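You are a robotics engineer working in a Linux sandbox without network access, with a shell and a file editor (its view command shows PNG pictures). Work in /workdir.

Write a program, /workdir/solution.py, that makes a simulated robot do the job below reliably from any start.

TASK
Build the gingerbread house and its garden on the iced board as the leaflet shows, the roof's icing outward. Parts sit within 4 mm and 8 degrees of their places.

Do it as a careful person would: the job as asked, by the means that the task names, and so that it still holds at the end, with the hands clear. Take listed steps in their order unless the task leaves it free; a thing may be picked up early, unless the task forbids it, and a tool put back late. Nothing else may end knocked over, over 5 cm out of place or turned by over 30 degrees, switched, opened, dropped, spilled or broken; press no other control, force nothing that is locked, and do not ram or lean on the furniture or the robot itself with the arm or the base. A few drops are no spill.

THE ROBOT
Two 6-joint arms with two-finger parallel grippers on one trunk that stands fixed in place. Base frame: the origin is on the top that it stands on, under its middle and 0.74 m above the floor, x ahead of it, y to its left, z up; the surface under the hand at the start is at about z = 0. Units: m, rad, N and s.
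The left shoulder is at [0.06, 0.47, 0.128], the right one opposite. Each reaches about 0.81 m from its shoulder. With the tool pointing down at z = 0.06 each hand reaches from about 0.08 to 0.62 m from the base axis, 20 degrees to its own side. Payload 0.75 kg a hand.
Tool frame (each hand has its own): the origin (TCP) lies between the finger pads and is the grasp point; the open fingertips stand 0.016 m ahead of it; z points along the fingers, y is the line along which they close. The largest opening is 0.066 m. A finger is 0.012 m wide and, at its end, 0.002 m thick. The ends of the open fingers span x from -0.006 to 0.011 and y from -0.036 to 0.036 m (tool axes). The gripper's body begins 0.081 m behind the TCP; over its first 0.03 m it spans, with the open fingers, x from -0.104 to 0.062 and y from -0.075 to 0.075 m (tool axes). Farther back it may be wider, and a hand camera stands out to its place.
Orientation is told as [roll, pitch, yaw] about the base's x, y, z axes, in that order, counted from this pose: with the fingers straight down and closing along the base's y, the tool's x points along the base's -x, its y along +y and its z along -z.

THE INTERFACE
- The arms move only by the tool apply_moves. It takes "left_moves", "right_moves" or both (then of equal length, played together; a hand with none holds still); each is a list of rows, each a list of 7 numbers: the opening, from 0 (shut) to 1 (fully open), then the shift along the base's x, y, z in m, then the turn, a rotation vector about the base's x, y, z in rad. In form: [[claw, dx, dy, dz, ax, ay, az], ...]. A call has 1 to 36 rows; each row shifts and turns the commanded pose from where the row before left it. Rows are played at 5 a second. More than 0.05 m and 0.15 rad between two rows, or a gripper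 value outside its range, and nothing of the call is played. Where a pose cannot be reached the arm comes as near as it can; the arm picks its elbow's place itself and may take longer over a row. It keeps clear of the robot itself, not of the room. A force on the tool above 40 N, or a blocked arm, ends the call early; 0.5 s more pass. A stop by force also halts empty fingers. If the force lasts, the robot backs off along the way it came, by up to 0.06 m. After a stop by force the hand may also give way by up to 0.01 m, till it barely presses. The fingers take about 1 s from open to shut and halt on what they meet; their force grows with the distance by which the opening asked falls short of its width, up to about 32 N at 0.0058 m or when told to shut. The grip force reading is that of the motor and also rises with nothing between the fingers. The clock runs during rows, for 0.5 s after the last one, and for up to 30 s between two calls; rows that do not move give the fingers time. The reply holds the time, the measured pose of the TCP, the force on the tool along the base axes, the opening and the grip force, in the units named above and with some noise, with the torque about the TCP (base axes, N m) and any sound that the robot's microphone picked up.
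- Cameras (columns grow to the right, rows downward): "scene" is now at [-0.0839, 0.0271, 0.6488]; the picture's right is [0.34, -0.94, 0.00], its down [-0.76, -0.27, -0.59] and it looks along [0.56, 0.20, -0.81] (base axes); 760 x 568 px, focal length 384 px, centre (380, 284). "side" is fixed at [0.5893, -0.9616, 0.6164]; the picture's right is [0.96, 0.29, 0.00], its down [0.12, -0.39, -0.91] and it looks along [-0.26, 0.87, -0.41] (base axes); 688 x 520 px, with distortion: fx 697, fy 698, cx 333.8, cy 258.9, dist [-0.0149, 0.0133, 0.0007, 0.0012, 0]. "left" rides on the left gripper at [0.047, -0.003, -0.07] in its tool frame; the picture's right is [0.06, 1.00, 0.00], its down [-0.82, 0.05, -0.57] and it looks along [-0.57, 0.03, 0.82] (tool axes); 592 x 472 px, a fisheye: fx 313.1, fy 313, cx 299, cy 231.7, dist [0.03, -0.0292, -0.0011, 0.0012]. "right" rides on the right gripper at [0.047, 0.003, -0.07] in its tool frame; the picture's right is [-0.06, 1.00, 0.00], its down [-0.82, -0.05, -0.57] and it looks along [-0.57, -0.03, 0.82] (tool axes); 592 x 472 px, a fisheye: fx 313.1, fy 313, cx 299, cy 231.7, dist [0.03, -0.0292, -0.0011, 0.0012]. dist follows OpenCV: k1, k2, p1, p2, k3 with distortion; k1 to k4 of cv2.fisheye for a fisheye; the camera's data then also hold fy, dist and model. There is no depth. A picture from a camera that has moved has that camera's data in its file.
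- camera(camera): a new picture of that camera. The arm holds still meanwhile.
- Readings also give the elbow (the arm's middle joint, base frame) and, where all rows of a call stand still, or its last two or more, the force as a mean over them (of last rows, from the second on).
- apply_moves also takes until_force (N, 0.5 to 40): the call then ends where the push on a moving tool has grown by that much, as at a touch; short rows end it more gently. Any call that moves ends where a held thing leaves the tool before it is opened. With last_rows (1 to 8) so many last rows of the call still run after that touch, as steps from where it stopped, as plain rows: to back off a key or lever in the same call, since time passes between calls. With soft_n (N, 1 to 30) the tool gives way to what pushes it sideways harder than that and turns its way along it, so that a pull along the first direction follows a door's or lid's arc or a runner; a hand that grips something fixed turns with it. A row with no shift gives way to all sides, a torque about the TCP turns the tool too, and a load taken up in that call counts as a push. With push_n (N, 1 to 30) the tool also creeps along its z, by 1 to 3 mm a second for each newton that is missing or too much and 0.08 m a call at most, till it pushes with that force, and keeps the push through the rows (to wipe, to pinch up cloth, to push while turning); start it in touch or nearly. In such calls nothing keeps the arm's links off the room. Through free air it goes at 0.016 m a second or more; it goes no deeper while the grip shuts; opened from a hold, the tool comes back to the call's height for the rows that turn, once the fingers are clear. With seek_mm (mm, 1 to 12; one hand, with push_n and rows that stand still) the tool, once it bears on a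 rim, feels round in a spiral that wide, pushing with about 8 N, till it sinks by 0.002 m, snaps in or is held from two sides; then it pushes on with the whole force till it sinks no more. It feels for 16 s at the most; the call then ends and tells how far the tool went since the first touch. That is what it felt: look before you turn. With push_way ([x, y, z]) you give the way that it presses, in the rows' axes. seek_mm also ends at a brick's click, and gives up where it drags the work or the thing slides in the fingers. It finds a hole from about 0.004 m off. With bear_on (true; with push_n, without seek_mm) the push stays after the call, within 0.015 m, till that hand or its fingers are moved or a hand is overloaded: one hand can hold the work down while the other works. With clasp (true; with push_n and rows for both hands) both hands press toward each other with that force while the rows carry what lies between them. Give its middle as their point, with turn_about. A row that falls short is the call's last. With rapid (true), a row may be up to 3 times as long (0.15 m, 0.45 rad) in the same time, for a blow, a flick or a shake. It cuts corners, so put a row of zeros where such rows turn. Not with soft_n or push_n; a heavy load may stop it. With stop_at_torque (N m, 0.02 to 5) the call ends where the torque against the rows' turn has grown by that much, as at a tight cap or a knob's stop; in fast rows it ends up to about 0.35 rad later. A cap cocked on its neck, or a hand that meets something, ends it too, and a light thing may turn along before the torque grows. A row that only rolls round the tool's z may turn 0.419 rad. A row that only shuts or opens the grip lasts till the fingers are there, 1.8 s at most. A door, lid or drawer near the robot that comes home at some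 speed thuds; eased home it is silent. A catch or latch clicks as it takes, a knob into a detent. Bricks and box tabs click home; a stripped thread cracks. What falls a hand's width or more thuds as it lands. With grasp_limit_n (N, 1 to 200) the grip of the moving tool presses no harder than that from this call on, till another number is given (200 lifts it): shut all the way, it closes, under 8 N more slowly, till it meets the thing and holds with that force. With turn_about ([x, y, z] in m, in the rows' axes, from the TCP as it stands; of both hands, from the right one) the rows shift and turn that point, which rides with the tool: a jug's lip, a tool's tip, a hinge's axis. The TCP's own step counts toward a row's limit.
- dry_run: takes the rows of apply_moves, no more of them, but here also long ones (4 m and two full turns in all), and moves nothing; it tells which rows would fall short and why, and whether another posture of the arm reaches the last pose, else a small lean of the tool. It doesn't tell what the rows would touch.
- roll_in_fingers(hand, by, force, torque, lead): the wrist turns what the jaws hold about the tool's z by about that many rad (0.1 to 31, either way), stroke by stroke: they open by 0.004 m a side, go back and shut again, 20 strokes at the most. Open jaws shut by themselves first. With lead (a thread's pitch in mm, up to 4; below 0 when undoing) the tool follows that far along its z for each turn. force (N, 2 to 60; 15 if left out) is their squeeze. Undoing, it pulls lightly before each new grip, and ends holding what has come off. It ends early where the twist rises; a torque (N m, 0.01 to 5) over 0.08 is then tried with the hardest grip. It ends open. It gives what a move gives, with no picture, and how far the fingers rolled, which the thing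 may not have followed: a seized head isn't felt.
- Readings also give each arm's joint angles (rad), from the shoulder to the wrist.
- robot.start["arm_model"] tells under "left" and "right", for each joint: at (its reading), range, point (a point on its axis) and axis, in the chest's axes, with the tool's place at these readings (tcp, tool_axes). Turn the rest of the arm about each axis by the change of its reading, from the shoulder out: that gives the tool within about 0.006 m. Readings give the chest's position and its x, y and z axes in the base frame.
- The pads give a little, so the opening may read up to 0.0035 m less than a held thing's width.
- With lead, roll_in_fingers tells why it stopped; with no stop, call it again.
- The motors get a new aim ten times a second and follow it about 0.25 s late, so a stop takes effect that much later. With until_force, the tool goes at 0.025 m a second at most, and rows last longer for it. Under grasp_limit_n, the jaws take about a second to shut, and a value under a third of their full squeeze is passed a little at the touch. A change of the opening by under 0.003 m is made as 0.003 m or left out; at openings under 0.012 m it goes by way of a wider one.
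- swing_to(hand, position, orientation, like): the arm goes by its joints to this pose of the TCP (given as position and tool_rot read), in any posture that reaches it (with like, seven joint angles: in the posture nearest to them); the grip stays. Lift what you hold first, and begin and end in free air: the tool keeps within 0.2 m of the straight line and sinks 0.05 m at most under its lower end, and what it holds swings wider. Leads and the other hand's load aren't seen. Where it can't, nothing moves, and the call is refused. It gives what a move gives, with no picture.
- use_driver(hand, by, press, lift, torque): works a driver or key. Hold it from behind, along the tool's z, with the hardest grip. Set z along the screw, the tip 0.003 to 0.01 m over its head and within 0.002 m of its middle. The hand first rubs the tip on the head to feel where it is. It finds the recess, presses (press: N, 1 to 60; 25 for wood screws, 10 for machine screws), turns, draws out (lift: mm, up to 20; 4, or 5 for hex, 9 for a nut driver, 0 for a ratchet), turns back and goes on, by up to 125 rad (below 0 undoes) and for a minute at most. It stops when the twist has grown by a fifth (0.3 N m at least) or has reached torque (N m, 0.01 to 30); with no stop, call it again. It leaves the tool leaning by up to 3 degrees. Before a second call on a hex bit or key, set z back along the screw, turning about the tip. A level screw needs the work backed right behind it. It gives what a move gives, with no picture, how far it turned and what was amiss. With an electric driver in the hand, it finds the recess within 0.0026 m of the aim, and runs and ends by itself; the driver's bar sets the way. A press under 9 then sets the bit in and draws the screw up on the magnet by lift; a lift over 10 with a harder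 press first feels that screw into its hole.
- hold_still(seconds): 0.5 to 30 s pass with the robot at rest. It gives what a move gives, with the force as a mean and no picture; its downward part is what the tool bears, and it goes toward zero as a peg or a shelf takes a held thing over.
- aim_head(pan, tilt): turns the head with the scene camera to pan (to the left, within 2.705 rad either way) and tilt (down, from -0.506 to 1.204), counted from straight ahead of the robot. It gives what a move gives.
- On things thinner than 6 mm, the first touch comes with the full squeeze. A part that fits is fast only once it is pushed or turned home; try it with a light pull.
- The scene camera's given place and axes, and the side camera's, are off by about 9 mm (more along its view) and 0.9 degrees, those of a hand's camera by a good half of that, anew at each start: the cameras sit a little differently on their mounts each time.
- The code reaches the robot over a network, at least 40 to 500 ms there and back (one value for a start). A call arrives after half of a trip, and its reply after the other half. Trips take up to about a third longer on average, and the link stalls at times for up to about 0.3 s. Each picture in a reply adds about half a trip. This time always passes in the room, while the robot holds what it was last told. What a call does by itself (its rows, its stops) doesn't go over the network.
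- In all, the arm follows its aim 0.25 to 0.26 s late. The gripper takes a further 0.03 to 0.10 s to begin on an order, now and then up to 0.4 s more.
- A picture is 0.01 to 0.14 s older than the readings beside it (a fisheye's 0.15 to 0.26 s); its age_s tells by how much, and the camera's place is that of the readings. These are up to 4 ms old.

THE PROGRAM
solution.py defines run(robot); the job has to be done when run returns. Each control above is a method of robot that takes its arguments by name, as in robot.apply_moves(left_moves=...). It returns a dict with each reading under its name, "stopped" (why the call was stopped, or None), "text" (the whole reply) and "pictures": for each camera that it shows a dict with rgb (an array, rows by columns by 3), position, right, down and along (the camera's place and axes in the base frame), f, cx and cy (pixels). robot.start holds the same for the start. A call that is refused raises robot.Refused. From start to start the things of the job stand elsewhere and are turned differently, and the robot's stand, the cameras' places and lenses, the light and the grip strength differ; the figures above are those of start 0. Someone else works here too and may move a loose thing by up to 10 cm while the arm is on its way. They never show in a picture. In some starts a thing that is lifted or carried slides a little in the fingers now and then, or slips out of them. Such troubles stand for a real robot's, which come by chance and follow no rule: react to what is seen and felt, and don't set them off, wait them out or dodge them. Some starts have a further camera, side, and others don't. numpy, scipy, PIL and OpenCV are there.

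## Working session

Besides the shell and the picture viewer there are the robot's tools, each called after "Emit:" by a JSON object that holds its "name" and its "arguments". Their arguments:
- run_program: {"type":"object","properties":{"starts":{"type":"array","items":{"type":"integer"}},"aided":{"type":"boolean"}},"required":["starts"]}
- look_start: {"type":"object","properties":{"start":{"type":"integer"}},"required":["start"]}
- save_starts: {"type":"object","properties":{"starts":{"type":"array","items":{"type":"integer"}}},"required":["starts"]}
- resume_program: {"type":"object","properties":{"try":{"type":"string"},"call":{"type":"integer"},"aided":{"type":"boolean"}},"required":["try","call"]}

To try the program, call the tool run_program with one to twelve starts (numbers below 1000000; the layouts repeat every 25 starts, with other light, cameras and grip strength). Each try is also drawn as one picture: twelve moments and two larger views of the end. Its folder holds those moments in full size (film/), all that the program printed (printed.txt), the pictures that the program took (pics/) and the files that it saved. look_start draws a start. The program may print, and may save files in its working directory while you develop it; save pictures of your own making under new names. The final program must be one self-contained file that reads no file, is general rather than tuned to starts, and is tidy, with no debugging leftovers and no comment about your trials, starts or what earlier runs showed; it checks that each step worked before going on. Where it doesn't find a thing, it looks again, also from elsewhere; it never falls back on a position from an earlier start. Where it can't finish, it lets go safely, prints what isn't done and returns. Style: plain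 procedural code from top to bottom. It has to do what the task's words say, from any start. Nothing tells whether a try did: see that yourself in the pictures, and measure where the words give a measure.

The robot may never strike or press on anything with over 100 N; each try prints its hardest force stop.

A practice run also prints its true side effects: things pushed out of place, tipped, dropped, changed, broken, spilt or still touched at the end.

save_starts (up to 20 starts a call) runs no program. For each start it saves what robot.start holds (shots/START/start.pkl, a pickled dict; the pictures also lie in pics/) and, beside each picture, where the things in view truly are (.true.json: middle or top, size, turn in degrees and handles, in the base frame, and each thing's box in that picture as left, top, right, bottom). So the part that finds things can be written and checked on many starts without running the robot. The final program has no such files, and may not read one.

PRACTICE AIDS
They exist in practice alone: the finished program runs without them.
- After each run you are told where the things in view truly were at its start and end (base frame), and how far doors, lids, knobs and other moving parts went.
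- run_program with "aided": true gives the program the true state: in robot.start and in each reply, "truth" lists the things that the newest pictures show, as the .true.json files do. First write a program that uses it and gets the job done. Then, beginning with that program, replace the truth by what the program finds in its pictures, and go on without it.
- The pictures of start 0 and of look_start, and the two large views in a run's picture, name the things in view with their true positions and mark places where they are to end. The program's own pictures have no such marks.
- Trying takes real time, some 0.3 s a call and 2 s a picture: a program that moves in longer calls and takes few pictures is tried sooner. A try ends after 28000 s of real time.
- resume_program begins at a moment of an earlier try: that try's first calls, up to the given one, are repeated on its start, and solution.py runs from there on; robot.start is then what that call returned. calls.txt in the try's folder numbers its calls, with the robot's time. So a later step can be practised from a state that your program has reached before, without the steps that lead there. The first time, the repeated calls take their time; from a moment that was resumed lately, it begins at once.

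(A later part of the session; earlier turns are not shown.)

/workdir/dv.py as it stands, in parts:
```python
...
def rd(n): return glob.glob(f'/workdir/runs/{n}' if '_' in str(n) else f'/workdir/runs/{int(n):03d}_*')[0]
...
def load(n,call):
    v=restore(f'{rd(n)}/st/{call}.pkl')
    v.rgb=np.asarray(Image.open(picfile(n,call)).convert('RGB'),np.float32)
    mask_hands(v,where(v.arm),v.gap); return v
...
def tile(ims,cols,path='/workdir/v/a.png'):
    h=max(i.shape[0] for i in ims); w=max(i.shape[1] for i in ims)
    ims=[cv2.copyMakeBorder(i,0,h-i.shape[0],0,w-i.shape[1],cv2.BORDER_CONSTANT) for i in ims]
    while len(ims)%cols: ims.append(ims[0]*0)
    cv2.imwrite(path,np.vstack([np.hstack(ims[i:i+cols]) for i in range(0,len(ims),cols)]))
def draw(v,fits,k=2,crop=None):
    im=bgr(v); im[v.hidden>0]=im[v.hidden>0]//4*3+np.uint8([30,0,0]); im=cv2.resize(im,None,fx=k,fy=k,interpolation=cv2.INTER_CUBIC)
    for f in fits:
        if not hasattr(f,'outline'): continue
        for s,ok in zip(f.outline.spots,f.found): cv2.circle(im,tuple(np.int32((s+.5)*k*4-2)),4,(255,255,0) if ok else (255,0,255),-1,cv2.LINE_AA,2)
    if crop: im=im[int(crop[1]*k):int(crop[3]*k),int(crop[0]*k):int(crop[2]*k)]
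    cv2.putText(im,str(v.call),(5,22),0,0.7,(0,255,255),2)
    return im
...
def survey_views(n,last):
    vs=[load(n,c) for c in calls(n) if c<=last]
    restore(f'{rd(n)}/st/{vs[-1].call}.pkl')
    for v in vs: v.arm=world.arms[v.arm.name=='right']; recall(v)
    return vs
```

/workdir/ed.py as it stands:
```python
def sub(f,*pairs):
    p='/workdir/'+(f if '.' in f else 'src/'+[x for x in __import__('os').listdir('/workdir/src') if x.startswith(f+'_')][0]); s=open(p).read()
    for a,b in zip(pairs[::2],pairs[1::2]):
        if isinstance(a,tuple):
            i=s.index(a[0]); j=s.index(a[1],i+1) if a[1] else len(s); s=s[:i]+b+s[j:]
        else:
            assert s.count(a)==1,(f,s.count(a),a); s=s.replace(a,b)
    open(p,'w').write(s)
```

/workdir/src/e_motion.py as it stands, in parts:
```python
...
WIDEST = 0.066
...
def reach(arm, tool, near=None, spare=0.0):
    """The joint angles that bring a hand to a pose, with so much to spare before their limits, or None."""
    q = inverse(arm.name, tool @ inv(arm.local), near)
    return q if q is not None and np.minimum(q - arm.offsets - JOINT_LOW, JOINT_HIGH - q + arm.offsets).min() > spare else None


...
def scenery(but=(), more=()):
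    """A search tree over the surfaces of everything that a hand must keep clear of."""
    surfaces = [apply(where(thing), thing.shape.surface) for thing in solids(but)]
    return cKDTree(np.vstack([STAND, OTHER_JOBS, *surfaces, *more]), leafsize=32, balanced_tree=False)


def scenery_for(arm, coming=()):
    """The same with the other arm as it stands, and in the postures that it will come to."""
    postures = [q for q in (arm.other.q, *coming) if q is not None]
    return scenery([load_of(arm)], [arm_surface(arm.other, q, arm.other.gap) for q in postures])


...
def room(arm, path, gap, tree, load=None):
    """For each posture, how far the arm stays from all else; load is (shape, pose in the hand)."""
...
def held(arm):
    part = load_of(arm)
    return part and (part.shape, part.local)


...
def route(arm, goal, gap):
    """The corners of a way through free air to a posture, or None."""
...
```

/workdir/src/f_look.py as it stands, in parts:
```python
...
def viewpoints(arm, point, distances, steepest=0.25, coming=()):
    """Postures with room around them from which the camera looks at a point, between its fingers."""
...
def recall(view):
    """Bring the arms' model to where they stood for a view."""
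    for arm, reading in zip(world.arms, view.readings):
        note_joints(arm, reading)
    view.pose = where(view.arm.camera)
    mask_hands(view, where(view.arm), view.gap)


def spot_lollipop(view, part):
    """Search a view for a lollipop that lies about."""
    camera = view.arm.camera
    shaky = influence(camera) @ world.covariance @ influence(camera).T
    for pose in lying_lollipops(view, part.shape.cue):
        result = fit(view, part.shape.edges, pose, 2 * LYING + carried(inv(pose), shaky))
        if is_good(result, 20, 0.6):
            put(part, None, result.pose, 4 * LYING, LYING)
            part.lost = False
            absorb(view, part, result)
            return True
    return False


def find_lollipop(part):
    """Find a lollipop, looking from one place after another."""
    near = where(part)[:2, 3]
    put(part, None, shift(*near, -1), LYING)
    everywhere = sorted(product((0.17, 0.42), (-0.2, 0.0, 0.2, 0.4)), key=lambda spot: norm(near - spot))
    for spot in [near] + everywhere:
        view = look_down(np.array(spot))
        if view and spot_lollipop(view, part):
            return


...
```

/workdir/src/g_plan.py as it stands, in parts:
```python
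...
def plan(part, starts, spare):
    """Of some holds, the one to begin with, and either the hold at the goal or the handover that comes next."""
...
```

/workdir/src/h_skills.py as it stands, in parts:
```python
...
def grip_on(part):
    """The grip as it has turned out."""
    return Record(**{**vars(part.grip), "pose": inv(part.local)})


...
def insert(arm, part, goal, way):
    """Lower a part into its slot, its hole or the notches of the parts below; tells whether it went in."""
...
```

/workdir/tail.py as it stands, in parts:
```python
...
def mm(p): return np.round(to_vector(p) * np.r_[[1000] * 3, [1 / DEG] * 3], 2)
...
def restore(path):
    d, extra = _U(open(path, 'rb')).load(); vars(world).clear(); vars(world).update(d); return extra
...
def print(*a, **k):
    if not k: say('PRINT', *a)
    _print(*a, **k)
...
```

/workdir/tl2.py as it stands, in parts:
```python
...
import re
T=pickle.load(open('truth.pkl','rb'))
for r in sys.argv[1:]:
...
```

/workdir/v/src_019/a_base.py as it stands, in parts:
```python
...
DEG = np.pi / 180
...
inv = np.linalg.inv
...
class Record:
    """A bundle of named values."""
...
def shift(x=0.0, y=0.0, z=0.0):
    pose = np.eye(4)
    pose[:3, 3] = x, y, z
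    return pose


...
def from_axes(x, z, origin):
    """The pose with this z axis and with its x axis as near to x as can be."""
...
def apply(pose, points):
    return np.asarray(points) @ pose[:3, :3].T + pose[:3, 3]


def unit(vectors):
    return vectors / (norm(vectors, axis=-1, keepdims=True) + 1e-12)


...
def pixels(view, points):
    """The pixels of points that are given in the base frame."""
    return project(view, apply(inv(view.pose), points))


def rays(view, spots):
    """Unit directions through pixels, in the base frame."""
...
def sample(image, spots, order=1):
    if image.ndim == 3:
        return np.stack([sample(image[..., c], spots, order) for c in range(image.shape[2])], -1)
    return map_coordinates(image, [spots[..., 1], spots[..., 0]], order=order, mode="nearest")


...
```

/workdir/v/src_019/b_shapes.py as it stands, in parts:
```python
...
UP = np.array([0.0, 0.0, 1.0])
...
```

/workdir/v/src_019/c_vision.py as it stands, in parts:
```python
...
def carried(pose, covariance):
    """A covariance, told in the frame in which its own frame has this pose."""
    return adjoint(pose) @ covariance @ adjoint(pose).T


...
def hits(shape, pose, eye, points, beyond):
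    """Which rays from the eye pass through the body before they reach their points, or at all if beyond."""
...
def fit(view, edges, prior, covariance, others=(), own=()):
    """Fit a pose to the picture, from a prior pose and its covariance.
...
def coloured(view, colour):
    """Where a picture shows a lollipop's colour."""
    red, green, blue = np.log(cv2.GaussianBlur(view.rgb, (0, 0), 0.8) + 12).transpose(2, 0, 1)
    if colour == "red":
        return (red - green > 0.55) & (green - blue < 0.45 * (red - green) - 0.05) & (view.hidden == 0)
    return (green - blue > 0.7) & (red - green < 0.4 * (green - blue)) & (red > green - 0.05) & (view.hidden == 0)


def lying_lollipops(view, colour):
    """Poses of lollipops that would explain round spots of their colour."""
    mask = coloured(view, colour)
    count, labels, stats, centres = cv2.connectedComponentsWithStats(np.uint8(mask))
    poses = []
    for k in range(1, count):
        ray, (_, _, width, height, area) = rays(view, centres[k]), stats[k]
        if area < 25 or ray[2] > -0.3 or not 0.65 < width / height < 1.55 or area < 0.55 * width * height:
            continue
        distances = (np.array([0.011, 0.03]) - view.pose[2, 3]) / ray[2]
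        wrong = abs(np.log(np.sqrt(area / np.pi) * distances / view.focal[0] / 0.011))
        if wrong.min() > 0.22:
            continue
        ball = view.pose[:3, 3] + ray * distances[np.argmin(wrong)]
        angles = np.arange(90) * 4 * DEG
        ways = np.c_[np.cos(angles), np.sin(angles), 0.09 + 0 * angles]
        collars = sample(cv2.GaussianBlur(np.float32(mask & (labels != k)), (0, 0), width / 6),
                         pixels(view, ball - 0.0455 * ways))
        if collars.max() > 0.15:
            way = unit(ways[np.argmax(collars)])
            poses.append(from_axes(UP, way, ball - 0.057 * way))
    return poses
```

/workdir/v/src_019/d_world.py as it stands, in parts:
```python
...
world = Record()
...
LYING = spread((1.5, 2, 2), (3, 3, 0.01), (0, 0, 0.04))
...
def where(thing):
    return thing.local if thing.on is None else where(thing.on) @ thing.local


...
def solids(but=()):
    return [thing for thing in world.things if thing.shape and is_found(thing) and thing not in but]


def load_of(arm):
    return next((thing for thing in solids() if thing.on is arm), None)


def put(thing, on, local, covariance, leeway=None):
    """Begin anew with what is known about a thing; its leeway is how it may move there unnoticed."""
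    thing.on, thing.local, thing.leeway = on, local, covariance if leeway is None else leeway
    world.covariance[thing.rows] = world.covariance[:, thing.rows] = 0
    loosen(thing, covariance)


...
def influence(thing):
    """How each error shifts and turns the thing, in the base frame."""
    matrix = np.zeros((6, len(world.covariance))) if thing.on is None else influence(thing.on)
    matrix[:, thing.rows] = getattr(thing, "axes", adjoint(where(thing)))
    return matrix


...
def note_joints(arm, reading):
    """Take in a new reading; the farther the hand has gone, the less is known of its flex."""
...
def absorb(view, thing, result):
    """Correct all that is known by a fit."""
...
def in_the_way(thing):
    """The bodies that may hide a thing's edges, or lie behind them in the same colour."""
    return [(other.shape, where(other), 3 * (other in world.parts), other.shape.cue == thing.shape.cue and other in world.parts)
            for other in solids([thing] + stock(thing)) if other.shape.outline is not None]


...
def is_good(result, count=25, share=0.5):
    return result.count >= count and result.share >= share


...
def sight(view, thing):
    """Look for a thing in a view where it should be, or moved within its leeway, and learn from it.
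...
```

```bash
cd /workdir && cat > /tmp/e.py <<'E'
import sys; sys.path.insert(0,'/workdir')
from ed import sub
sub('c','''        if collars.max() > 0.15:
            way = unit(ways[np.argmax(collars)])
            poses.append(from_axes(UP, way, ball - 0.057 * way))
''','''        for way in unit(ways[(collars > np.maximum(np.roll(collars, 1), 0.15)) & (collars >= np.roll(collars, -1))]):
            poses.append(from_axes(UP, way, ball - 0.057 * way))
''')
sub('f',('def spot_lollipop','def find_lollipop'),'''def spot_lollipop(view, part):
    """Search a view for a lollipop that lies about, with its collar in sight."""
    camera, results = view.arm.camera, []
    shaky = influence(camera) @ world.covariance @ influence(camera).T
    for pose in lying_lollipops(view, part.shape.cue):
        collar = apply(pose, [0.011 * UP])
        if not any(hits(shape, place, view.pose[:3, 3], collar, False) for shape, place, _, _ in in_the_way(part)):
            results.append(fit(view, part.shape.edges, pose, 2 * LYING + carried(inv(pose), shaky)))
    result = max(results, key=lambda each: each.count * each.share, default=None)
    if not (result and is_good(result, 20, 0.75)):
        return False
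    put(part, None, result.pose, 4 * LYING, LYING)
    part.lost = False
    absorb(view, part, result)
    return True


''')
E
python3 /tmp/e.py; R=$(ls runs | grep -E "^(019|022)_"); (OMP_NUM_THREADS=1 python3 tl2.py $(echo "$R" | head -10) > v/1.txt 2>&1 & OMP_NUM_THREADS=1 python3 tl2.py $(echo "$R" | tail -10) > v/2.txt 2>&1; wait); cat v/1.txt v/2.txt
```

```text
019_start29  - - - - - - - - 94 - - 94 - - 92 | 83 - 92 85 - - - - 93 92 - - - - 100
019_start30  - - 85 - 93 - - - - - - - - - - | - 80 - - - - - - - - - - 96 - -
019_start31  - - - - 100 76 - - - - - 97 - - - | 85 - - - - - - 91 97 - 96 87 - 100 88
019_start35  - - - - - - - - - - - 92 - - - | - - 95 - - 100 - - - - - 92 96 - -
019_start37  - - - - - - - - - 84 - - - - - | 81 - 84 - - - - - - 81 - - - - -
019_start39  - 100 - 95 - 82 - - - - - - - - - | - - - - 78 - - 89 - - 90 85 - 91 78
019_start43  - 81 80 - - - - - - - - - 86 - - | - 88 97 - 100 - - 92 - - - - - - -
019_start45  86 - 86 - - 75 - - - - - - - - - | - - - - 81 - - - - - 86 - - - -
022_start1000  - - - 81 - - - - - - - - 84 - - | 95 82 - 89 93 92 - 100 88 95 - - 85 - -
022_start115  - 76 - 83 - 76 - - - - - - - - - | 92 88 - 91 100 94 - - - - - - 90 - 82
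022_start2001  - 88 - 94 - 95 - - - - - - 98 - - | 84 - 80 - - - - 75 - 76 - - - - -
022_start216  - - - - - - - - - - - - - - - | 81 81 85 - 85 78 - - - 88 90 98 - - -
022_start3002  96 - - - - - - - - 88 - - - - - | 94 - 95 98 97 100 - 100 - - - 97 100 - -
022_start31017  98 93 100 - 93 - - - - - - 82 - - - | - - - - BAD25:84 - - - - - - - BAD25:81 - -
022_start40003  - 83 - 77 89 78 - 85 - 87 - 91 - - - | 87 - - 82 100 - - 93 - 98 - 90 - - 93
022_start507  - - - - 92 - - - - - - - - - - | - - - - 78 - - - - - - - - - 82
022_start60008  - - - - - - - - - - - - - - - | - - 98 85 - 85 - 98 - - - - 95 - -
022_start709  - - - - - - - - - - - - - - - | 99 88 98 - - - - 100 90 - - 93 84 - 91
022_start811  - 93 - 87 - - - - - 80 - - 97 - - | - 86 - 93 - - - - - - - - 100 - -
022_start900013  - - 98 - 100 - - 97 92 - - - - - 92 | - 84 88 86 96 88 - 98 98 - - 82 86 - -
```

```bash
cd /workdir && cat > /tmp/t.py <<'E'
import sys; sys.path.insert(0,'/workdir')
from dv import *
T=pickle.load(open('truth.pkl','rb'))
print([(x['name'],x['centre'],x['yaw']) for x in T[17] if x['name'] in('lollipop',) or 'board' in x['name']])
vs=survey_views('022_start31017',41); ims=[]; part=world.parts[-1]
for v in [vs[::-1][k] for k in (0,2,4,12)]:
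    recall(v); put(part,None,shift(.3,0,-1),LYING)
    ps=lying_lollipops(v,'red'); fs=[]
    shaky = influence(v.arm.camera) @ world.covariance @ influence(v.arm.camera).T
    for p in ps:
        f=fit(v,part.shape.edges,p,2*LYING+carried(inv(p),shaky)); fs.append(f)
        print(v.call,mm(p@shift(z=.057))[:3],p[:3,2],[t.name for t in solids([part]) if t.shape.outline is not None and hits(t.shape,where(t),v.pose[:3,3],apply(p,[.011*UP]),False)],f.count,f.share)
    m=pixels(v,np.array([.188,.056,.01])); m=np.clip(m,80,(512,392))
    ims.append(draw(v,fs,3,(m[0]-80,m[1]-80,m[0]+80,m[1]+80)))
tile(ims,4)
E
python3 /tmp/t.py
```

```text
[0] PRINT [('iced house board', [0.292, 0.142, 0.008], -88.0), ('lollipop', [0.309, 0.256, 0.025], -24.0), ('lollipop', [0.406, -0.01, 0.009], -41.0)]
[('iced house board', [0.292, 0.142, 0.008], -88.0), ('lollipop', [0.309, 0.256, 0.025], -24.0), ('lollipop', [0.406, -0.01, 0.009], -41.0)]
[0] PRINT 40 [302.6 244.8  11. ] [-0.4 -0.9  0.1] ['board'] 70 0.9722222222222222
40 [302.6 244.8  11. ] [-0.4 -0.9  0.1] ['board'] 70 0.9722222222222222
[0] PRINT 35 [307.6 241.5  11. ] [-0.4 -0.9  0.1] ['board'] 64 0.8888888888888888
35 [307.6 241.5  11. ] [-0.4 -0.9  0.1] ['board'] 64 0.8888888888888888
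[0] PRINT 29 [303.2 261.   11. ] [-0.4 -0.9  0.1] [] 52 0.8125
29 [303.2 261.   11. ] [-0.4 -0.9  0.1] [] 52 0.8125
[0] PRINT 10 [303.7 260.6  11. ] [-0.4 -0.9  0.1] [] 52 0.8387096774193549
10 [303.7 260.6  11. ] [-0.4 -0.9  0.1] [] 52 0.8387096774193549
```

View /workdir/v/a.png

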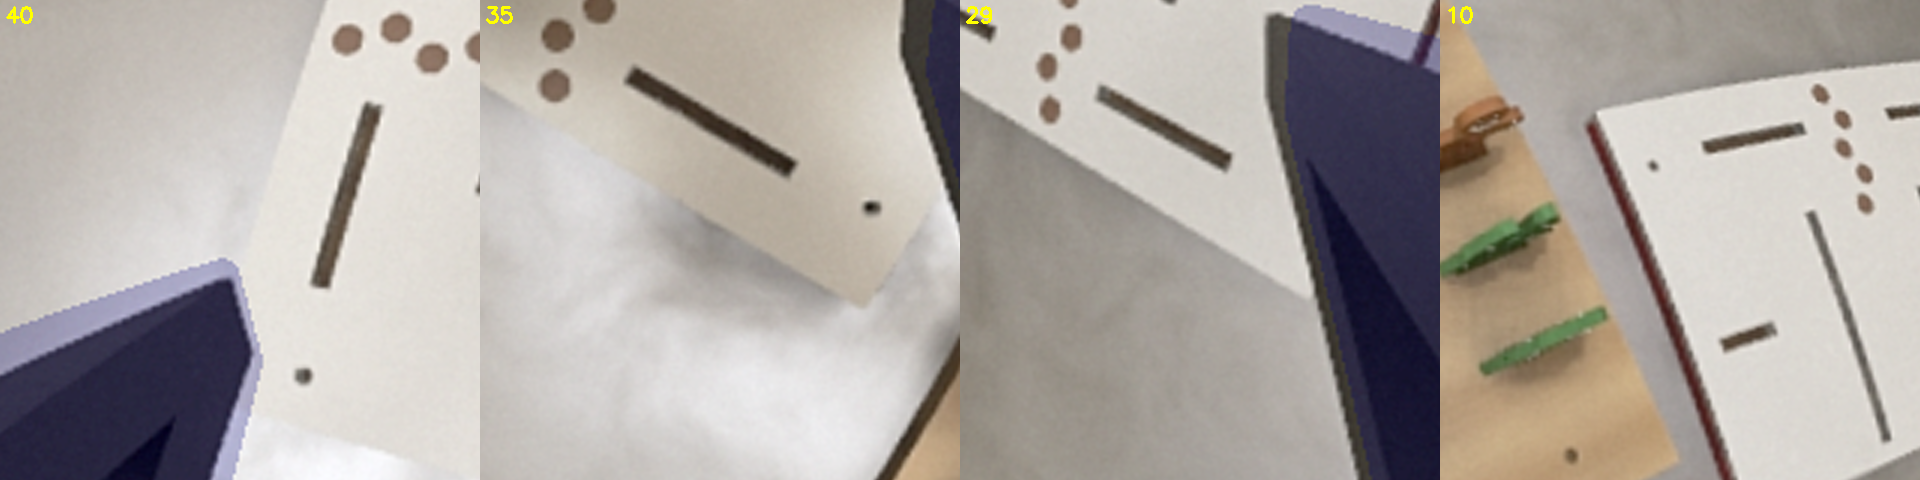

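```bash
cd /workdir && cat > /tmp/e.py <<'E'
import sys; sys.path.insert(0,'/workdir')
from ed import sub
sub('c',('def lying_lollipops',None),'''def lying_lollipops(view, colour):
    """Poses of lollipops on the table or on the board that would explain round spots of their colour."""
    mask, angles = coloured(view, colour), np.arange(90) * 4 * DEG
    count, labels, stats, centres = cv2.connectedComponentsWithStats(np.uint8(mask))
    ways, poses = unit(np.c_[np.cos(angles), np.sin(angles), 0.09 + 0 * angles]), []
    for k, level in product(range(1, count), (0.011, 0.028)):
        ray, (_, _, width, height, area) = rays(view, centres[k]), stats[k]
        if area < 25 or ray[2] > -0.3 or not 0.65 < width / height < 1.55 or area < 0.55 * width * height:
            continue
        distance = (level - view.pose[2, 3]) / ray[2]
        if not 0.0087 < np.sqrt(area / np.pi) * distance / view.focal[0] < 0.014:
            continue
        ball = view.pose[:3, 3] + ray * distance
        collars = sample(cv2.GaussianBlur(np.float32(mask & (labels != k)), (0, 0), width / 6),
                         pixels(view, ball - 0.0455 * ways))
        peaks = (collars > np.maximum(np.roll(collars, 1), 0.15)) & (collars >= np.roll(collars, -1))
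        poses += [from_axes(UP, way, ball - 0.057 * way) for way in ways[peaks]]
    return poses
''')
sub('f','''        collar = apply(pose, [0.011 * UP])
        if not any(hits(shape, place, view.pose[:3, 3], collar, False) for shape, place, _, _ in in_the_way(part)):
''','''        ends = apply(pose, np.outer((0.011, 0.057), UP))
        hidden = any(hits(shape, place, view.pose[:3, 3], ends, False).any() for shape, place, _, _ in in_the_way(part))
        if not hidden and min(ends[1, 2], tree.query(ends[1])[0]) < 0.016:
''','camera, results = view.arm.camera, []','camera, tree, results = view.arm.camera, scenery([part]), []',
'that lies about, with its collar in sight.','that rests on something, with its collar and its ball in sight.')
E
python3 /tmp/e.py; R=$(ls runs | grep -E "^(019|022)_"); (OMP_NUM_THREADS=1 python3 tl2.py $(echo "$R" | head -10) > v/1.txt 2>&1 & OMP_NUM_THREADS=1 python3 tl2.py $(echo "$R" | tail -10) > v/2.txt 2>&1; wait); cat v/1.txt v/2.txt
```

```text
019_start29  - - - - - - - - 94 - - 94 - - 92 | 83 - 92 85 - - - - 93 92 - - - - 100
019_start30  - - 85 - 93 - - - - - - - - - - | - 80 - - - - - - - - - - 96 - -
019_start31  - - - - 100 76 - - - - - 97 - - - | 85 - - - - - - 91 97 - 96 87 - 100 86
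019_start35  - - - - - - - - - - - 89 - - - | - - 95 - - 100 - - - - - 92 96 - -
019_start37  - - - - - - - - - 85 - - - - - | 81 - 85 - - - - - - 81 - - - - -
019_start39  - 100 - 95 - 82 - - - - - - - - - | - - - - 78 - - 89 - - 90 85 - 91 78
019_start43  - 81 80 - - - - - - - - - 84 - - | - 88 97 - 100 - - 92 - - - - - - -
019_start45  86 - 86 - - 77 - - - - - - - - - | - - - - 81 - - - - - 86 - - - -
022_start1000  - - - 81 - - - - - - - - 86 - - | 95 BAD24:84 - 89 92 92 - 100 88 95 - - 83 - -
022_start115  - 75 - 83 - 76 - - - - - - - - - | 92 88 - 91 100 94 - - - - - - 90 - 82
022_start2001  - 88 - 94 - 95 - - - - - - 98 - - | 84 - 81 - - - - 75 - 76 - - - - -
022_start216  - - - - - - - - - - - - - - - | 81 81 85 - 85 78 - - - 88 90 98 - - -
022_start3002  96 - - - - - - - - 88 - - - - - | 94 - 95 98 97 100 - 100 - - - 97 100 - -
022_start31017  98 93 100 - 93 - - - - - - 82 - - - | 97 - 87 - 82 78 - 86 - - 79 87 81 - 93
022_start40003  - 83 - 77 90 78 - 85 - - - 91 - - - | 87 - - 82 100 - - 93 - 98 - 90 - - 93
022_start507  - - - - 92 - - - - - - - - - - | - - - - 78 - - - - - - - - - 82
022_start60008  81 - - - - - - - - - - - - - - | - - 98 85 - 85 - 98 - - - - 95 - -
022_start709  - - - - - - - - - - - - - - - | 99 86 98 - - - - 100 90 - - 93 84 - 91
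022_start811  - 93 - 87 - - - - - 80 - - 97 - - | - 86 - 93 - - - - - - - - 100 - -
022_start900013  - - 98 - 100 - - 97 92 - - - - - 92 | - 84 88 86 96 88 - 98 98 - - 82 86 - -
```

```bash
cd /workdir && cat > /tmp/e.py <<'E'
import sys; sys.path.insert(0,'/workdir')
from ed import sub
sub('f',('def spot_lollipop','    result = max(results'),'''def is_screened(part, eye, points):
    """Whether another thing is between the eye and any of some points."""
    return any(hits(shape, place, eye, points, False).any() for shape, place, _, _ in in_the_way(part))


def spot_lollipop(view, part):
    """Search a view for a lollipop that rests on something, with its collar and its ball in sight."""
    camera, results = view.arm.camera, []
    shaky = influence(camera) @ world.covariance @ influence(camera).T
    for pose in lying_lollipops(view, part.shape.cue):
        collar, ball = apply(pose, np.outer((0.011, 0.057), UP))
        rests = ball[2] < 0.016 or is_screened(part, ball, [ball - 0.016 * UP])
        if rests and not is_screened(part, view.pose[:3, 3], [collar, ball]):
            results.append(fit(view, part.shape.edges, pose, 2 * LYING + carried(inv(pose), shaky)))
''')
E
python3 /tmp/e.py; OMP_NUM_THREADS=1 python3 tl2.py 022_start1000 022_start31017; ./lg 022_start507 575 712 170
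```

```text
022_start1000  - - - 81 - - - - - - - - 84 - - | 95 82 - 89 93 92 - 100 88 95 - - 82 - -
022_start31017  98 94 100 - 93 - - - - - - 82 - - - | 97 - 87 - 82 78 - 86 - - 79 87 81 - 92
[575] glide l err [1.2 0.9 -2.2 -0.1 0.1 -0.4] F [0.6, 5.9, -0.8]
[576] glide l err [0.3 -0.6 -0.4 -0.4 0.1 -0.2] F [-0.1, 0.8, -7.1]
[577] sight 577l board ok 83/0.82s4 [1.1 -0.2 -1.2 -0.1 -0.1 -0.2] 
[577] sight 577l fence NO 16/0.50s-1 eye11,0,4
[578] glide l err [-0.4 -0.3 0.4 0 0 0.5] F [-1.6, -0.7, 4.0]
[579] sight 579r board NO 100/0.55s-1 100/0.55s-1 100/0.55s-1 100/0.55s-1 
[579] sight 579r fence ok 34/0.83s3 [0.2 -0.1 -0.1 -0.2 0 -0.1] eye3,14,34
[580] glide l err [-0.2 -0.7 -0.3 -0.1 0.1 0.5] F [-0.2, -6.2, -0.9]
[581] glide l err [-0.1 0.5 0.1 0.3 0 -0.2] F [0.7, -7.6, -2.4]
[582] glide l* err [0.3 0.3 0.9 0.2 -0.2 -0.1] F [0.0, -2.0, 4.4]
[583] glide l* err [0 -1.8 1.3 0 0.1 0.3] F [0.1, 7.4, 0.3]
[584] glide l* err [1.1 0.1 0 -0.5 0 -0.2] F [-1.1, -7.3, -1.2]
[585] glide l* err [0.3 0.3 0 -0.2 0.1 0 ] F [0.1, -1.1, 4.9]
[586] glide l* err [0.2 0 0.7 -0.1 0.1 0.1] F [-0.1, -2.4, 3.7]
[587] sight 587r board NO 111/0.57s-1 111/0.57s-1 111/0.57s-1 111/0.57s-1 
[587] sight 587r fence ok 27/1.00s2 [-0.2 -0.1 -0.1 -0.1 0.6 0 ] eye0,18,34
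[587] INSERT fence True [-0.1 -0.1 0.6 -0.2 0.7 0.1]
[589] glide l err [1.1 -1.7 -0.8 0.1 -0.1 0.1] F [1.7, -0.1, -6.7]
[590] sight 590l board ok 116/0.88s2 [0.1 -0.7 -0.5 0 -0.1 0.1] 
[590] sight 590l fence NO 17/0.53s-1 eye13,0,6
[591] sight 591r board ok 125/0.61s1 125/0.61s1 125/0.61s1 125/0.61s1 [0.1 0 0.1 0 0 0 ] 
[591] sight 591r fence ok 53/0.96s3 [-0.1 -0.2 0.2 -1.3 -0.1 0.3] eye0,19,34
[591] RESULT fence [-0.1 0.3 0.2] 1.4 true (array([-0.4, 0.2, 0.5]), 0)
[591] === CK 591 take yellow lollipop left grip [-3 0 32.8 0 120 0 ] cost 1.3 t 2225
[592] travel right [300 -298.1 268.5] err [0 1.9 1.5 -0.3 0 -0.2] cpu 0.1
[592] PRINT yellow lollipop: it isn't where it was
[593] travel right [185.7 -114.2 276.6] err [1.2 -2.2 -1.4 -0.1 -0.2 -0.1] cpu 0.0
[594] spot 594 yellow lollipop True 56/1.00 [147.9 1.4 12.1]
[594] === CK 594 take yellow lollipop left grip [-3 0 32.8 0 120 0 ] cost 1.4 t 2269
[595] travel right [300.3 -301.5 271 ] err [-0.3 -1.5 -1 -0.1 0.2 -0.1] cpu 0.0
[597] travel left [248.2 -4.7 114.4] err [2.1 4.4 -9.3 1.2 -0.3 1 ] cpu 0.7
[598] sight 598l yellow lollipop ok 67/0.93s5 [-0.6 0 1.9 -1 3.5 0 ] eye-17,-3,16
[600] travel left [175.5 2.1 50.5] err [-1.9 0.9 1.7 -0.5 0.1 -0.2] cpu 0.1
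[601] sight 601l yellow lollipop ok 47/0.84s1 [-0.1 0.5 -0.4 0.3 -0.3 0 ] eye-12,0,5
[602] glide l err [1.6 -0.2 -3.1 0.4 -0.4 0.2] F [5.5, -11.6, -2.4]
[603] glide l err [0 -0.6 3.8 -0.1 0.1 0 ] F [1.7, -3.7, 3.7]
[604] glide l err [0.9 0.2 -4.5 0.1 0.3 0.1] F [3.6, -8.7, -3.2]
[605] glide l err [-0.4 0.4 0.9 -0.1 0 0.1] F [0.6, -2.0, 5.2]
[606] sight 606l yellow lollipop ok 42/0.74s2 41/0.72s2 42/0.74s2 41/0.72s2 [0.3 0.1 -0.5 0.1 -0.4 0 ] eye-9,0,2
[607] closed 0.003 33.2
[608] === CK 608 set_down yellow lollipop left q [-1.9 0.1 2.6 1 1.3 -2.7] t 2353
[608] PRINT yellow lollipop: there is no free way for the left arm
[608] === CK 608 set_down yellow lollipop left q [-1.9 0.1 2.6 1 1.3 -2.7] t 2355
[608] PRINT yellow lollipop: there is no free way for the left arm
[608] === CK 608 set_down yellow lollipop left q [-1.9 0.1 2.6 1 1.3 -2.7] t 2358
[612] travel left [157.6 278.4 74.4] err [2.3 0.7 -0.3 0.3 0.4 0.1] cpu 1.9
[613] travel right [132.5 131.9 156.9] err [6.3 -0.6 3.4 0.1 0.6 0.1] cpu 0.0
[614] sight 614r board NO 122/0.53s-1 122/0.53s-1 122/0.53s-1 123/0.53s-1 
[614] sight 614r yellow lollipop ok 47/0.71s4 47/0.71s4 47/0.71s4 48/0.73s4 [1.5 -1 2.1 -0.3 0.2 -0.1] eye-8,-21,14
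[615] travel right [212.5 79.4 168.7] err [-1.3 -5.7 1.4 0.7 0 0.2] cpu 0.0
[616] sight 616r board ok 108/0.96s2 [0.5 0.3 -0.3 0 0 0.1] 
[616] sight 616r yellow lollipop ok 41/0.69s1 44/0.75s3 41/0.69s2 44/0.75s7 [1.3 -0.1 -0.8 -0.1 -0.3 0 ] eye1,-27,16
[617] travel right [248.9 48.2 233 ] err [-2.4 3.5 -2.7 -0.5 -0.5 -0.1] cpu 0.0
[618] sight 618r board ok 151/0.98s1 [-0.3 0.1 -0.1 0 0 -0.1] 
[618] sight 618r yellow lollipop ok 36/0.80s5 36/0.80s6 36/0.80s6 36/0.80s5 [-0.2 0.2 0.6 0.1 0 0 ] eye5,-31,23
[619] glide l err [0.6 -1.3 1.4 -0.1 -0.2 -0.1] F [-1.0, 0.4, 2.9]
[620] glide l err [0 -0.3 0.7 0.1 -0.1 0 ] F [1.2, -1.3, 3.5]
[621] sight 621l board ok 103/0.75s2 103/0.75s2 103/0.75s2 103/0.75s2 [0.3 0.1 -1.2 0.1 -0.1 0 ] 
[621] sight 621l yellow lollipop ok 33/0.89s7 [-0.3 0.3 -0.1 0.4 -0.1 0 ] eye-9,0,3
[622] glide l err [-1.4 -1.8 -0.2 -0.1 0 0.2] F [-1.2, -1.8, 5.5]
[623] sight 623r board ok 141/0.99s1 [-0.1 0.1 -0.1 0 0 0 ] 
[623] sight 623r yellow lollipop ok 28/0.72s4 28/0.72s4 28/0.72s4 28/0.72s4 [0.4 0.2 0 0.1 -0.2 0 ] eye5,-31,25
[624] glide l err [1.2 0.5 0.1 -0.2 0 -0.1] F [-3.4, -6.0, -4.6]
[625] glide l err [-0.5 0.1 -0.3 0.3 0.3 0 ] F [3.2, 6.1, 1.4]
[626] glide l* err [-0.6 1 0.5 -0.2 0.3 0.4] F [-1.1, -2.6, 3.8]
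[627] glide l* err [-1 -0.4 1.3 -0.5 0 0.1] F [-1.7, 0.4, 10.1]
[628] sight 628r board ok 143/0.99s1 [-0.1 0.1 -0.1 0 0 0 ] 
[628] sight 628r yellow lollipop ok 30/0.62s3 31/0.65s4 30/0.62s4 36/0.73s7 [0.2 -0.3 -1.4 -0.3 -0.7 0 ] eye5,-31,26
[628] INSERT yellow lollipop True [-0.8 -0.6 -0.2 -0.7 -0.7 0.1]
[630] glide l err [-0.2 1.1 1 -0.2 -0.1 0.1] F [1.5, 1.8, -7.1]
[631] sight 631l board ok 121/0.64s0 137/0.77s15 136/0.77s15 137/0.77s15 [-1.4 -0.2 0 0 0 0 ] 
[631] sight 631l yellow lollipop ok 41/0.72s4 41/0.72s4 41/0.72s4 42/0.74s5 [-1.5 -0.2 0.4 0.3 -0.6 -0.1] eye-12,0,5
[632] sight 632r board ok 149/0.99s0 [0.1 0 0 0 0 0 ] 
[632] sight 632r yellow lollipop ok 43/0.61s2 40/0.70s14 40/0.70s14 37/0.66s14 [1.1 0.4 0.5 0.1 -0.1 -0.1] eye6,-31,27
[632] RESULT yellow lollipop [0.7 0.2 0.5] 0.8 true (array([0.2, 0.1, 1 ]), 0)
[632] === CK 632 take red lollipop left grip [-5.5 0 37 127.3 0 127.3] cost 2.4 t 2483
[633] travel right [299.2 -299.6 269 ] err [0.8 0.4 1 0 0.1 -0.1] cpu 0.0
[633] PRINT red lollipop: it isn't where it was
[634] travel right [362.3 -13.4 276.6] err [1.9 -2.6 -2.5 0.5 -0.3 -0.4] cpu 0.0
[635] spot 635 red lollipop True 66/0.93 [425 124.2 10.1]
[635] === CK 635 take red lollipop left grip [-5.5 0 31 127.3 0 127.3] cost 2.1 t 2532
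[636] travel right [303.4 -297.1 268.9] err [-3.4 2.9 1.1 -0.7 -0.1 -0.2] cpu 0.1
[636] PRINT red lollipop: it isn't where it was
[638] travel left [331.6 176.8 239.5] err [0.7 0.9 -0.5 -0.1 -0.1 -0.3] cpu 0.7
[639] spot 639 red lollipop True 62/0.89 [425.1 124.9 10.2]
[639] === CK 639 take red lollipop left grip [-3.5 0 31 127.3 0 127.3] cost 1.6 t 2584
[640] travel left [405.4 194.9 130 ] err [1.2 2.4 -0.9 -0.1 0 0 ] cpu 0.0
[641] sight 641l red lollipop ok 54/0.89s1 [1.9 2.3 -0.6 0.4 -1.6 0.1] eye-16,-2,-10
[644] travel left [430.8 138.4 50.7] err [0.4 1.4 -3.1 0.2 0 0.1] cpu 0.1
[645] sight 645l red lollipop ok 41/0.71s12 42/0.74s13 43/0.75s13 42/0.74s14 [-2.2 0.1 1.5 -0.1 1.6 0 ] eye-11,0,8
[646] glide l err [-1.1 -0.2 2.3 -0.1 0 -0.2] F [-11.0, 8.7, -0.1]
[647] glide l err [0.2 -0.1 -0.4 -0.2 -0.1 -0.2] F [-11.7, 9.4, -0.5]
[648] glide l err [-0.2 0.6 0.6 0.1 0 0.5] F [2.4, -2.4, 3.2]
[649] sight 649l red lollipop ok 54/0.73s2 55/0.74s3 55/0.74s2 55/0.74s3 [-0.2 0.2 0 0 0.7 0 ] eye-7,0,7
[650] closed 0.003 33.2
[651] === CK 651 hand_over red lollipop grip [0 0 57 0 60 0] t 2632
[653] travel left [321.3 -55.3 219.4] err [-1.4 1.1 -1.4 0.5 -0.6 0 ] cpu 0.2
[654] travel right [245.4 -80.6 266 ] err [-0.2 -1.4 0.6 0.1 0.3 0.3] cpu 0.0
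[655] sight 655r red lollipop ok 49/0.82s3 50/0.83s3 [1.4 0.6 -2 -0.3 -1.5 0.1] eye1,15,-5
[657] travel right [400.2 -134.1 236.3] err [0.8 -2.4 2 0.6 -0.8 -0.1] cpu 0.2
[658] sight 658r red lollipop ok 36/0.82s4 36/0.82s4 36/0.82s4 36/0.82s4 [1 -0.6 1.4 0.5 0.1 -0.1] eye6,-12,-9
[660] travel right [339.5 -87.2 186.4] err [1.1 -0.6 0.8 0 0 0.1] cpu 0.1
[661] sight 661r red lollipop ok 24/0.62s2 23/0.59s-1 23/0.59s-1 23/0.59s-1 [0 -0.5 0.2 0.4 0.2 0 ] eye-7,0,-3
[662] glide r err [0.4 0.1 -2.5 -0.2 -0.3 -0.6] F [-7.8, -5.3, 1.8]
[663] glide r err [0.2 1 0.8 -0.3 0.2 0.3] F [-4.6, -2.4, 1.4]
[664] glide r err [-0.1 -1.8 0.8 0.4 0.1 0 ] F [-6.9, -5.1, 1.3]
[665] glide r err [1.7 1.7 0.5 -0.3 0.1 -0.2] F [7.2, 4.1, -4.9]
[666] glide r err [-1.3 -0.3 0 -0.1 -0.2 0.3] F [0.0, 0.4, 3.6]
[667] sight 667r red lollipop NO 19/0.56s-1 19/0.54s-1 19/0.54s-1 17/0.52s-1 eye-4,0,-1
[670] closed 0.0205 7.9
[674] glide l err [2.4 0.8 3.1 -0.3 0.3 -0.3] F [7.7, -11.1, -1.1]
[675] travel left [301 302.3 269.6] err [-1 2.3 0.4 -0.2 -0.2 -0.2] cpu 0.1
[675] === CK 675 hand_over red lollipop grip [0 0 57 0 180 0] t 2734
[676] travel right [300.3 8.1 268.6] err [1.7 0.3 0.6 -0.3 0.4 0.1] cpu 0.1
[677] travel left [293.4 59.6 284.4] err [-3 2.4 0.3 0.2 -0.3 0.3] cpu 0.0
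[678] sight 678l red lollipop ok 26/0.67s0 26/0.65s0 26/0.65s0 26/0.65s0 [1.7 -0.5 0 -0.1 -0.2 0.1] eye-3,0,17
[680] travel left [235.6 25.7 297.9] err [2.2 -2.6 3 0.5 0.6 -0.7] cpu 0.1
[681] sight 681l red lollipop ok 39/0.91s7 [2.3 1.3 -0.2 0.2 -0.7 0.4] eye3,14,8
[683] travel left [309.2 42.5 286.2] err [1.8 -4.3 1.1 0.2 0.2 0.4] cpu 0.1
[684] sight 684l red lollipop ok 21/0.95s0 [-0.1 0 0.2 -0.3 0.1 -0.1] eye-4,0,16
[685] glide l err [-0.8 3.7 1.5 -0.2 0.2 0.3] F [1.3, -0.6, 4.6]
[686] glide l err [-1.5 2.6 1.7 -0.1 0.1 -0.6] F [0.8, 0.3, -5.6]
[687] glide l err [0.6 -0.4 0.2 0 0.1 -0.2] F [1.1, 0.1, -4.6]
[688] glide l err [-7 -1.4 -12.9 0.5 -1.6 -0.1] F [-4.7, 14.3, 2.2]
[689] sight 689l red lollipop ok 24/1.00s3 [-0.2 0.2 0.1 0 0.3 0.4] eye-5,0,14
[690] glide l err [7.8 -0.2 8.6 -0.1 1.2 0.6] F [9.6, -8.9, 3.0]
[690] PRINT red lollipop: the fingers didn't get around it
[690] === CK 690 hand_over red lollipop grip [0 0 57 0 180 0] t 2812
[691] travel right [307.1 -26.7 256 ] err [0.6 -0.4 -0.5 0 -0.1 0.1] cpu 0.0
[692] travel left [307.5 36.6 295.3] err [-3.5 0.7 3 0.3 -0.1 0.5] cpu 0.0
[693] sight 693l red lollipop NO 21/0.57s-1 21/0.57s-1 21/0.57s-1 21/0.57s-1 eye0,-1,20
[694] travel left [243.4 3.4 287.6] err [0.6 -0.8 -0.6 0.6 0 -0.5] cpu 0.0
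[695] sight 695l red lollipop ok 28/0.85s1 [-0.8 0.5 1.2 0.1 0.5 0.1] eye-12,0,14
[696] travel left [243.2 -8.4 336.5] err [1.9 -1.4 6.2 -0.6 0.9 -0.1] cpu 0.0
[697] sight 697l red lollipop ok 31/0.84s1 [0.1 -0.9 -0.4 -0.2 -0.1 -0.2] eye-14,-8,12
[699] travel left [316 10.3 252.6] err [1.8 1.5 1.7 0.1 0 0.1] cpu 0.1
[700] sight 700l red lollipop NO 15/0.94s-1 15/0.94s-1 15/0.94s-1 15/0.94s-1 eye-4,0,16
[701] glide l err [-1.7 3.3 1.8 -0.3 0.1 -0.4] F [-7.6, 7.7, -1.8]
[702] glide l err [0 -4.4 -2.2 0.4 -0.2 0.5] F [1.0, 0.3, -6.0]
[703] glide l err [-0.1 1.2 0.7 -0.1 0.2 -0.2] F [1.4, -1.5, 4.5]
[704] glide l err [-0.1 2.3 1.9 -0.1 0 -0.1] F [-8.7, 8.4, -0.5]
[705] glide l err [1.7 -2.7 -1.7 0.1 -0.1 0.1] F [0.7, -2.8, -5.4]
[706] glide l err [-0.1 1 -0.1 -0.2 0.1 -0.1] F [-0.6, -0.4, 3.7]
[707] sight 707l red lollipop NO 17/0.94s-1 17/0.94s-1 17/0.94s-1 17/0.94s-1 eye-4,0,13
[710] closed 0.0205 8.0
```

```bash
cd /workdir && cat > tro.py <<'E'
from dv import *
import time
def trial(run,c,hand,partno,n=8):
    restore(f'{rd(run)}/ck/{c}.pkl'); arm=world.arms[hand]; part=world.parts[partno]
    if not load_of(arm.other): note_joints(arm.other,arm.other.home)
    if load_of(arm):
        _,h,_=plan(part,[Record(arm=arm,grip=grip_on(part),cost=0)],.02); goals=[reach(arm,shift(z=part.entry+.02)@h.pose@h.grip.pose,h.q)]*n
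    else: goals=viewpoints(arm,where(part)[:3,3],(.13,.25),.1)[:n]
    print(run,c,'q',arm.q.round(2),'room',room(arm,[arm.q],arm.gap,scenery_for(arm),held(arm))*1000,'wide',room(arm,[arm.q],WIDEST,scenery_for(arm),held(arm))*1000,'gap',arm.gap)
    s=''
    for g in goals:
        t=time.process_time(); r=route(arm,g,arm.gap if load_of(arm) else WIDEST); s+=f' {len(r) if r else "X"}({time.process_time()-t:.1f})'
    print(s)
if __name__=='__main__':
    np.set_printoptions(precision=2)
    trial('022_start507',591,0,13); trial('022_start507',608,0,13); trial('022_start507',632,0,14); trial('022_start2001',247,0,6)
E
ls runs/022_start2001/ck | sort -n | head -20 | tr '\n' ' '; ./lg 022_start2001 236 262; python3 tro.py 2>&1 | grep -v PRINT
```

```text
44.pkl 56.pkl 80.pkl 91.pkl 114.pkl 124.pkl 145.pkl 155.pkl 177.pkl 187.pkl 210.pkl 221.pkl 244.pkl 250.pkl 261.pkl 285.pkl 300.pkl 407.pkl 419.pkl 465.pkl [236] glide l err [1.9 -1.9 1.5 -0.3 -0.2 0 ] F [4.2, -4.2, -2.8]
[237] glide l* err [-1 -0.4 -0.1 -0.2 0.1 -0.2] F [-1.1, 1.8, 2.9]
[238] glide l* err [-0.2 1 0.2 0.1 -0.1 -0.1] F [-6.0, 7.1, -2.3]
[239] glide l* err [-0.4 -0.4 0.3 -0.1 -0.1 0 ] F [-0.8, -0.3, -5.9]
[240] glide l err [-1 -0.6 1.1 -0.2 -0.1 0 ] F [0.3, -1.8, -6.2]
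[241] sight 241l board ok 118/0.95s1 [0.3 0.7 -0.1 0.1 0 0 ] 
[241] sight 241l roof panel ok 68/0.99s2 [-0.2 -0.6 -0.7 0.7 0.7 0.1] eye3,-5,19
[242] sight 242r board ok 187/0.75s1 187/0.75s1 187/0.75s1 187/0.75s1 [0.1 -0.2 -0.1 0 0 0 ] 
[242] sight 242r roof panel ok 32/0.78s5 31/0.74s10 35/0.81s10 33/0.79s10 [-0.5 0.6 -0.4 -0.2 -0.8 -0.2] eye-12,-22,7
[243] travel left [340.7 162.6 193.5] err [0.6 0.1 -0.1 0.3 -0.2 0 ] cpu 0.0
[244] sight 244l board ok 142/0.83s2 [-0.5 0.6 -0.3 0.1 0.1 0.1] 
[244] sight 244l roof panel ok 119/0.95s1 [-0.1 -0.2 -0.1 0 0 0 ] eye0,-5,19
[244] RESULT roof panel [1.3 -0.7 -0.4] 0.5 true (array([0.5, -1 , -0.6]), 45)
[244] === CK 244 take candy stick left grip [-3.4 0 59.1 0 75 0 ] cost 2.1 t 1080
[245] travel left [230.1 144.3 195.5] err [3.3 -0.1 -1.2 -0.6 0.6 -0.2] cpu 0.1
[246] sight 246l tray ok 509/0.82s4 [0.1 3.4 -1.1 0.2 0.1 0.3] 
[246] sight 246l candy stick NO 56/0.47s-1 58/0.48s-1 50/0.42s-1 47/0.39s-1 eye-19,11,-28
[247] travel left [342.7 158.9 192.1] err [-1.6 1.5 2.5 -0.5 -0.4 -0.5] cpu 0.1
[248] sight 248l tray ok 212/0.85s4 [0.1 2.9 -0.5 0.3 0.1 0.2] 
[248] sight 248l candy stick NO 9/0.24s-1 10/0.26s-1 10/0.26s-1 9/0.24s-1 eye-23,23,-25
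[248] PRINT candy stick: it isn't where it was
[249] travel right [151.3 -164.6 133.6] err [-5.4 -2.4 -2.7 0.4 -0.2 -0.6] cpu 0.1
[250] sight 250r tray ok 448/0.81s4 [1.9 0.9 0.2 0.1 -0.3 -0.1] 
[250] sight 250r candy stick ok 87/0.72s1 [0.4 -0.2 0.2 0.1 0 0 ] eye-15,2,16
[250] === CK 250 take candy stick left grip [-3.4 0 59.1 0 75 0 ] cost 1.9 t 1111
[251] travel left [204.2 18 138.2] err [-0.5 -0.4 0.3 0.1 0.1 0.8] cpu 0.0
[252] sight 252l tray ok 513/0.83s6 [0.3 3.7 0 0.3 0 0.3] 
[252] sight 252l candy stick ok 62/0.53s-1 62/0.53s-1 63/0.53s1 63/0.53s1 [0 0 0.1 0 0 0 ] eye-12,10,-15
[253] travel right [299.7 -299.6 271.3] err [0.3 0.4 -1.3 -0.2 -0.2 0.3] cpu 0.0
[255] travel left [140.2 -124.1 69.8] err [1.3 0.5 0.4 0.3 0.1 -0.2] cpu 0.1
[256] sight 256l tray ok 174/0.78s7 [0.4 2.5 1.4 0.3 0 0.1] 
[256] sight 256l candy stick ok 73/0.72s4 75/0.74s4 [0.2 0.3 -0.1 -0.1 0.1 0 ] eye-9,0,0
[257] glide l err [-0.9 0.7 -0.2 -0.1 0.1 -0.2] F [-2.5, 18.2, -0.7]
[258] glide l err [1.3 -0.9 0 -0.1 0.2 0.2] F [-1.3, 8.4, 1.5]
[259] sight 259l tray ok 107/0.64s3 106/0.64s3 97/0.59s3 99/0.60s3 [0.4 0.3 0.4 0 0 0 ] 
[259] sight 259l candy stick ok 73/0.74s5 [-0.2 0.2 -0.1 -0.1 0.1 0 ] eye-6,0,0
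[260] closed 0.0106 33.2
[261] === CK 261 set_down candy stick left q [-0.7 0.4 1.3 -0.2 1.7 2.4] t 1145
[262] travel left [365.5 156.5 198 ] err [4 2 -7.4 -0.3 0.8 -0.2] cpu 0.1
022_start507 591 q [-1.7  -0.28  2.73  1.04  0.98 -2.27] room [13.08] wide [13.08] gap 0.0182
 X(1.4) X(2.0) X(1.3) X(0.6) X(1.3) X(1.8) X(2.1) X(1.5)
022_start507 608 q [-1.18  0.61  1.13 -0.47  1.67 -1.58] room [22.05] wide [22.05] gap 0.003
 X(2.5) X(3.0) X(3.0) X(4.0) X(3.0) X(3.1) X(2.7) X(4.1)
022_start507 632 q [-2.06  0.06  2.54  0.84  1.37 -2.68] room [14.69] wide [14.69] gap 0.016
 X(2.1) X(3.2) X(3.4) X(2.4) X(2.7) X(2.5) X(1.9) X(1.6)
Traceback (most recent call last):
  File "/workdir/tro.py", line 16, in <module>
    trial('022_start507',591,0,13); trial('022_start507',608,0,13); trial('022_start507',632,0,14); trial('022_start2001',247,0,6)
                                                                                                    ~~~~~^^^^^^^^^^^^^^^^^^^^^^^^^
  File "/workdir/tro.py", line 4, in trial
    restore(f'{rd(run)}/ck/{c}.pkl'); arm=world.arms[hand]; part=world.parts[partno]
    ~~~~~~~^^^^^^^^^^^^^^^^^^^^^^^^^
  File "/workdir/tail.py", line 31, in restore
    d, extra = _U(open(path, 'rb')).load(); vars(world).clear(); vars(world).update(d); return extra
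                  ~~~~^^^^^^^^^^^^
FileNotFoundError: [Errno 2] No such file or directory: '/workdir/runs/022_start2001/ck/247.pkl'
```

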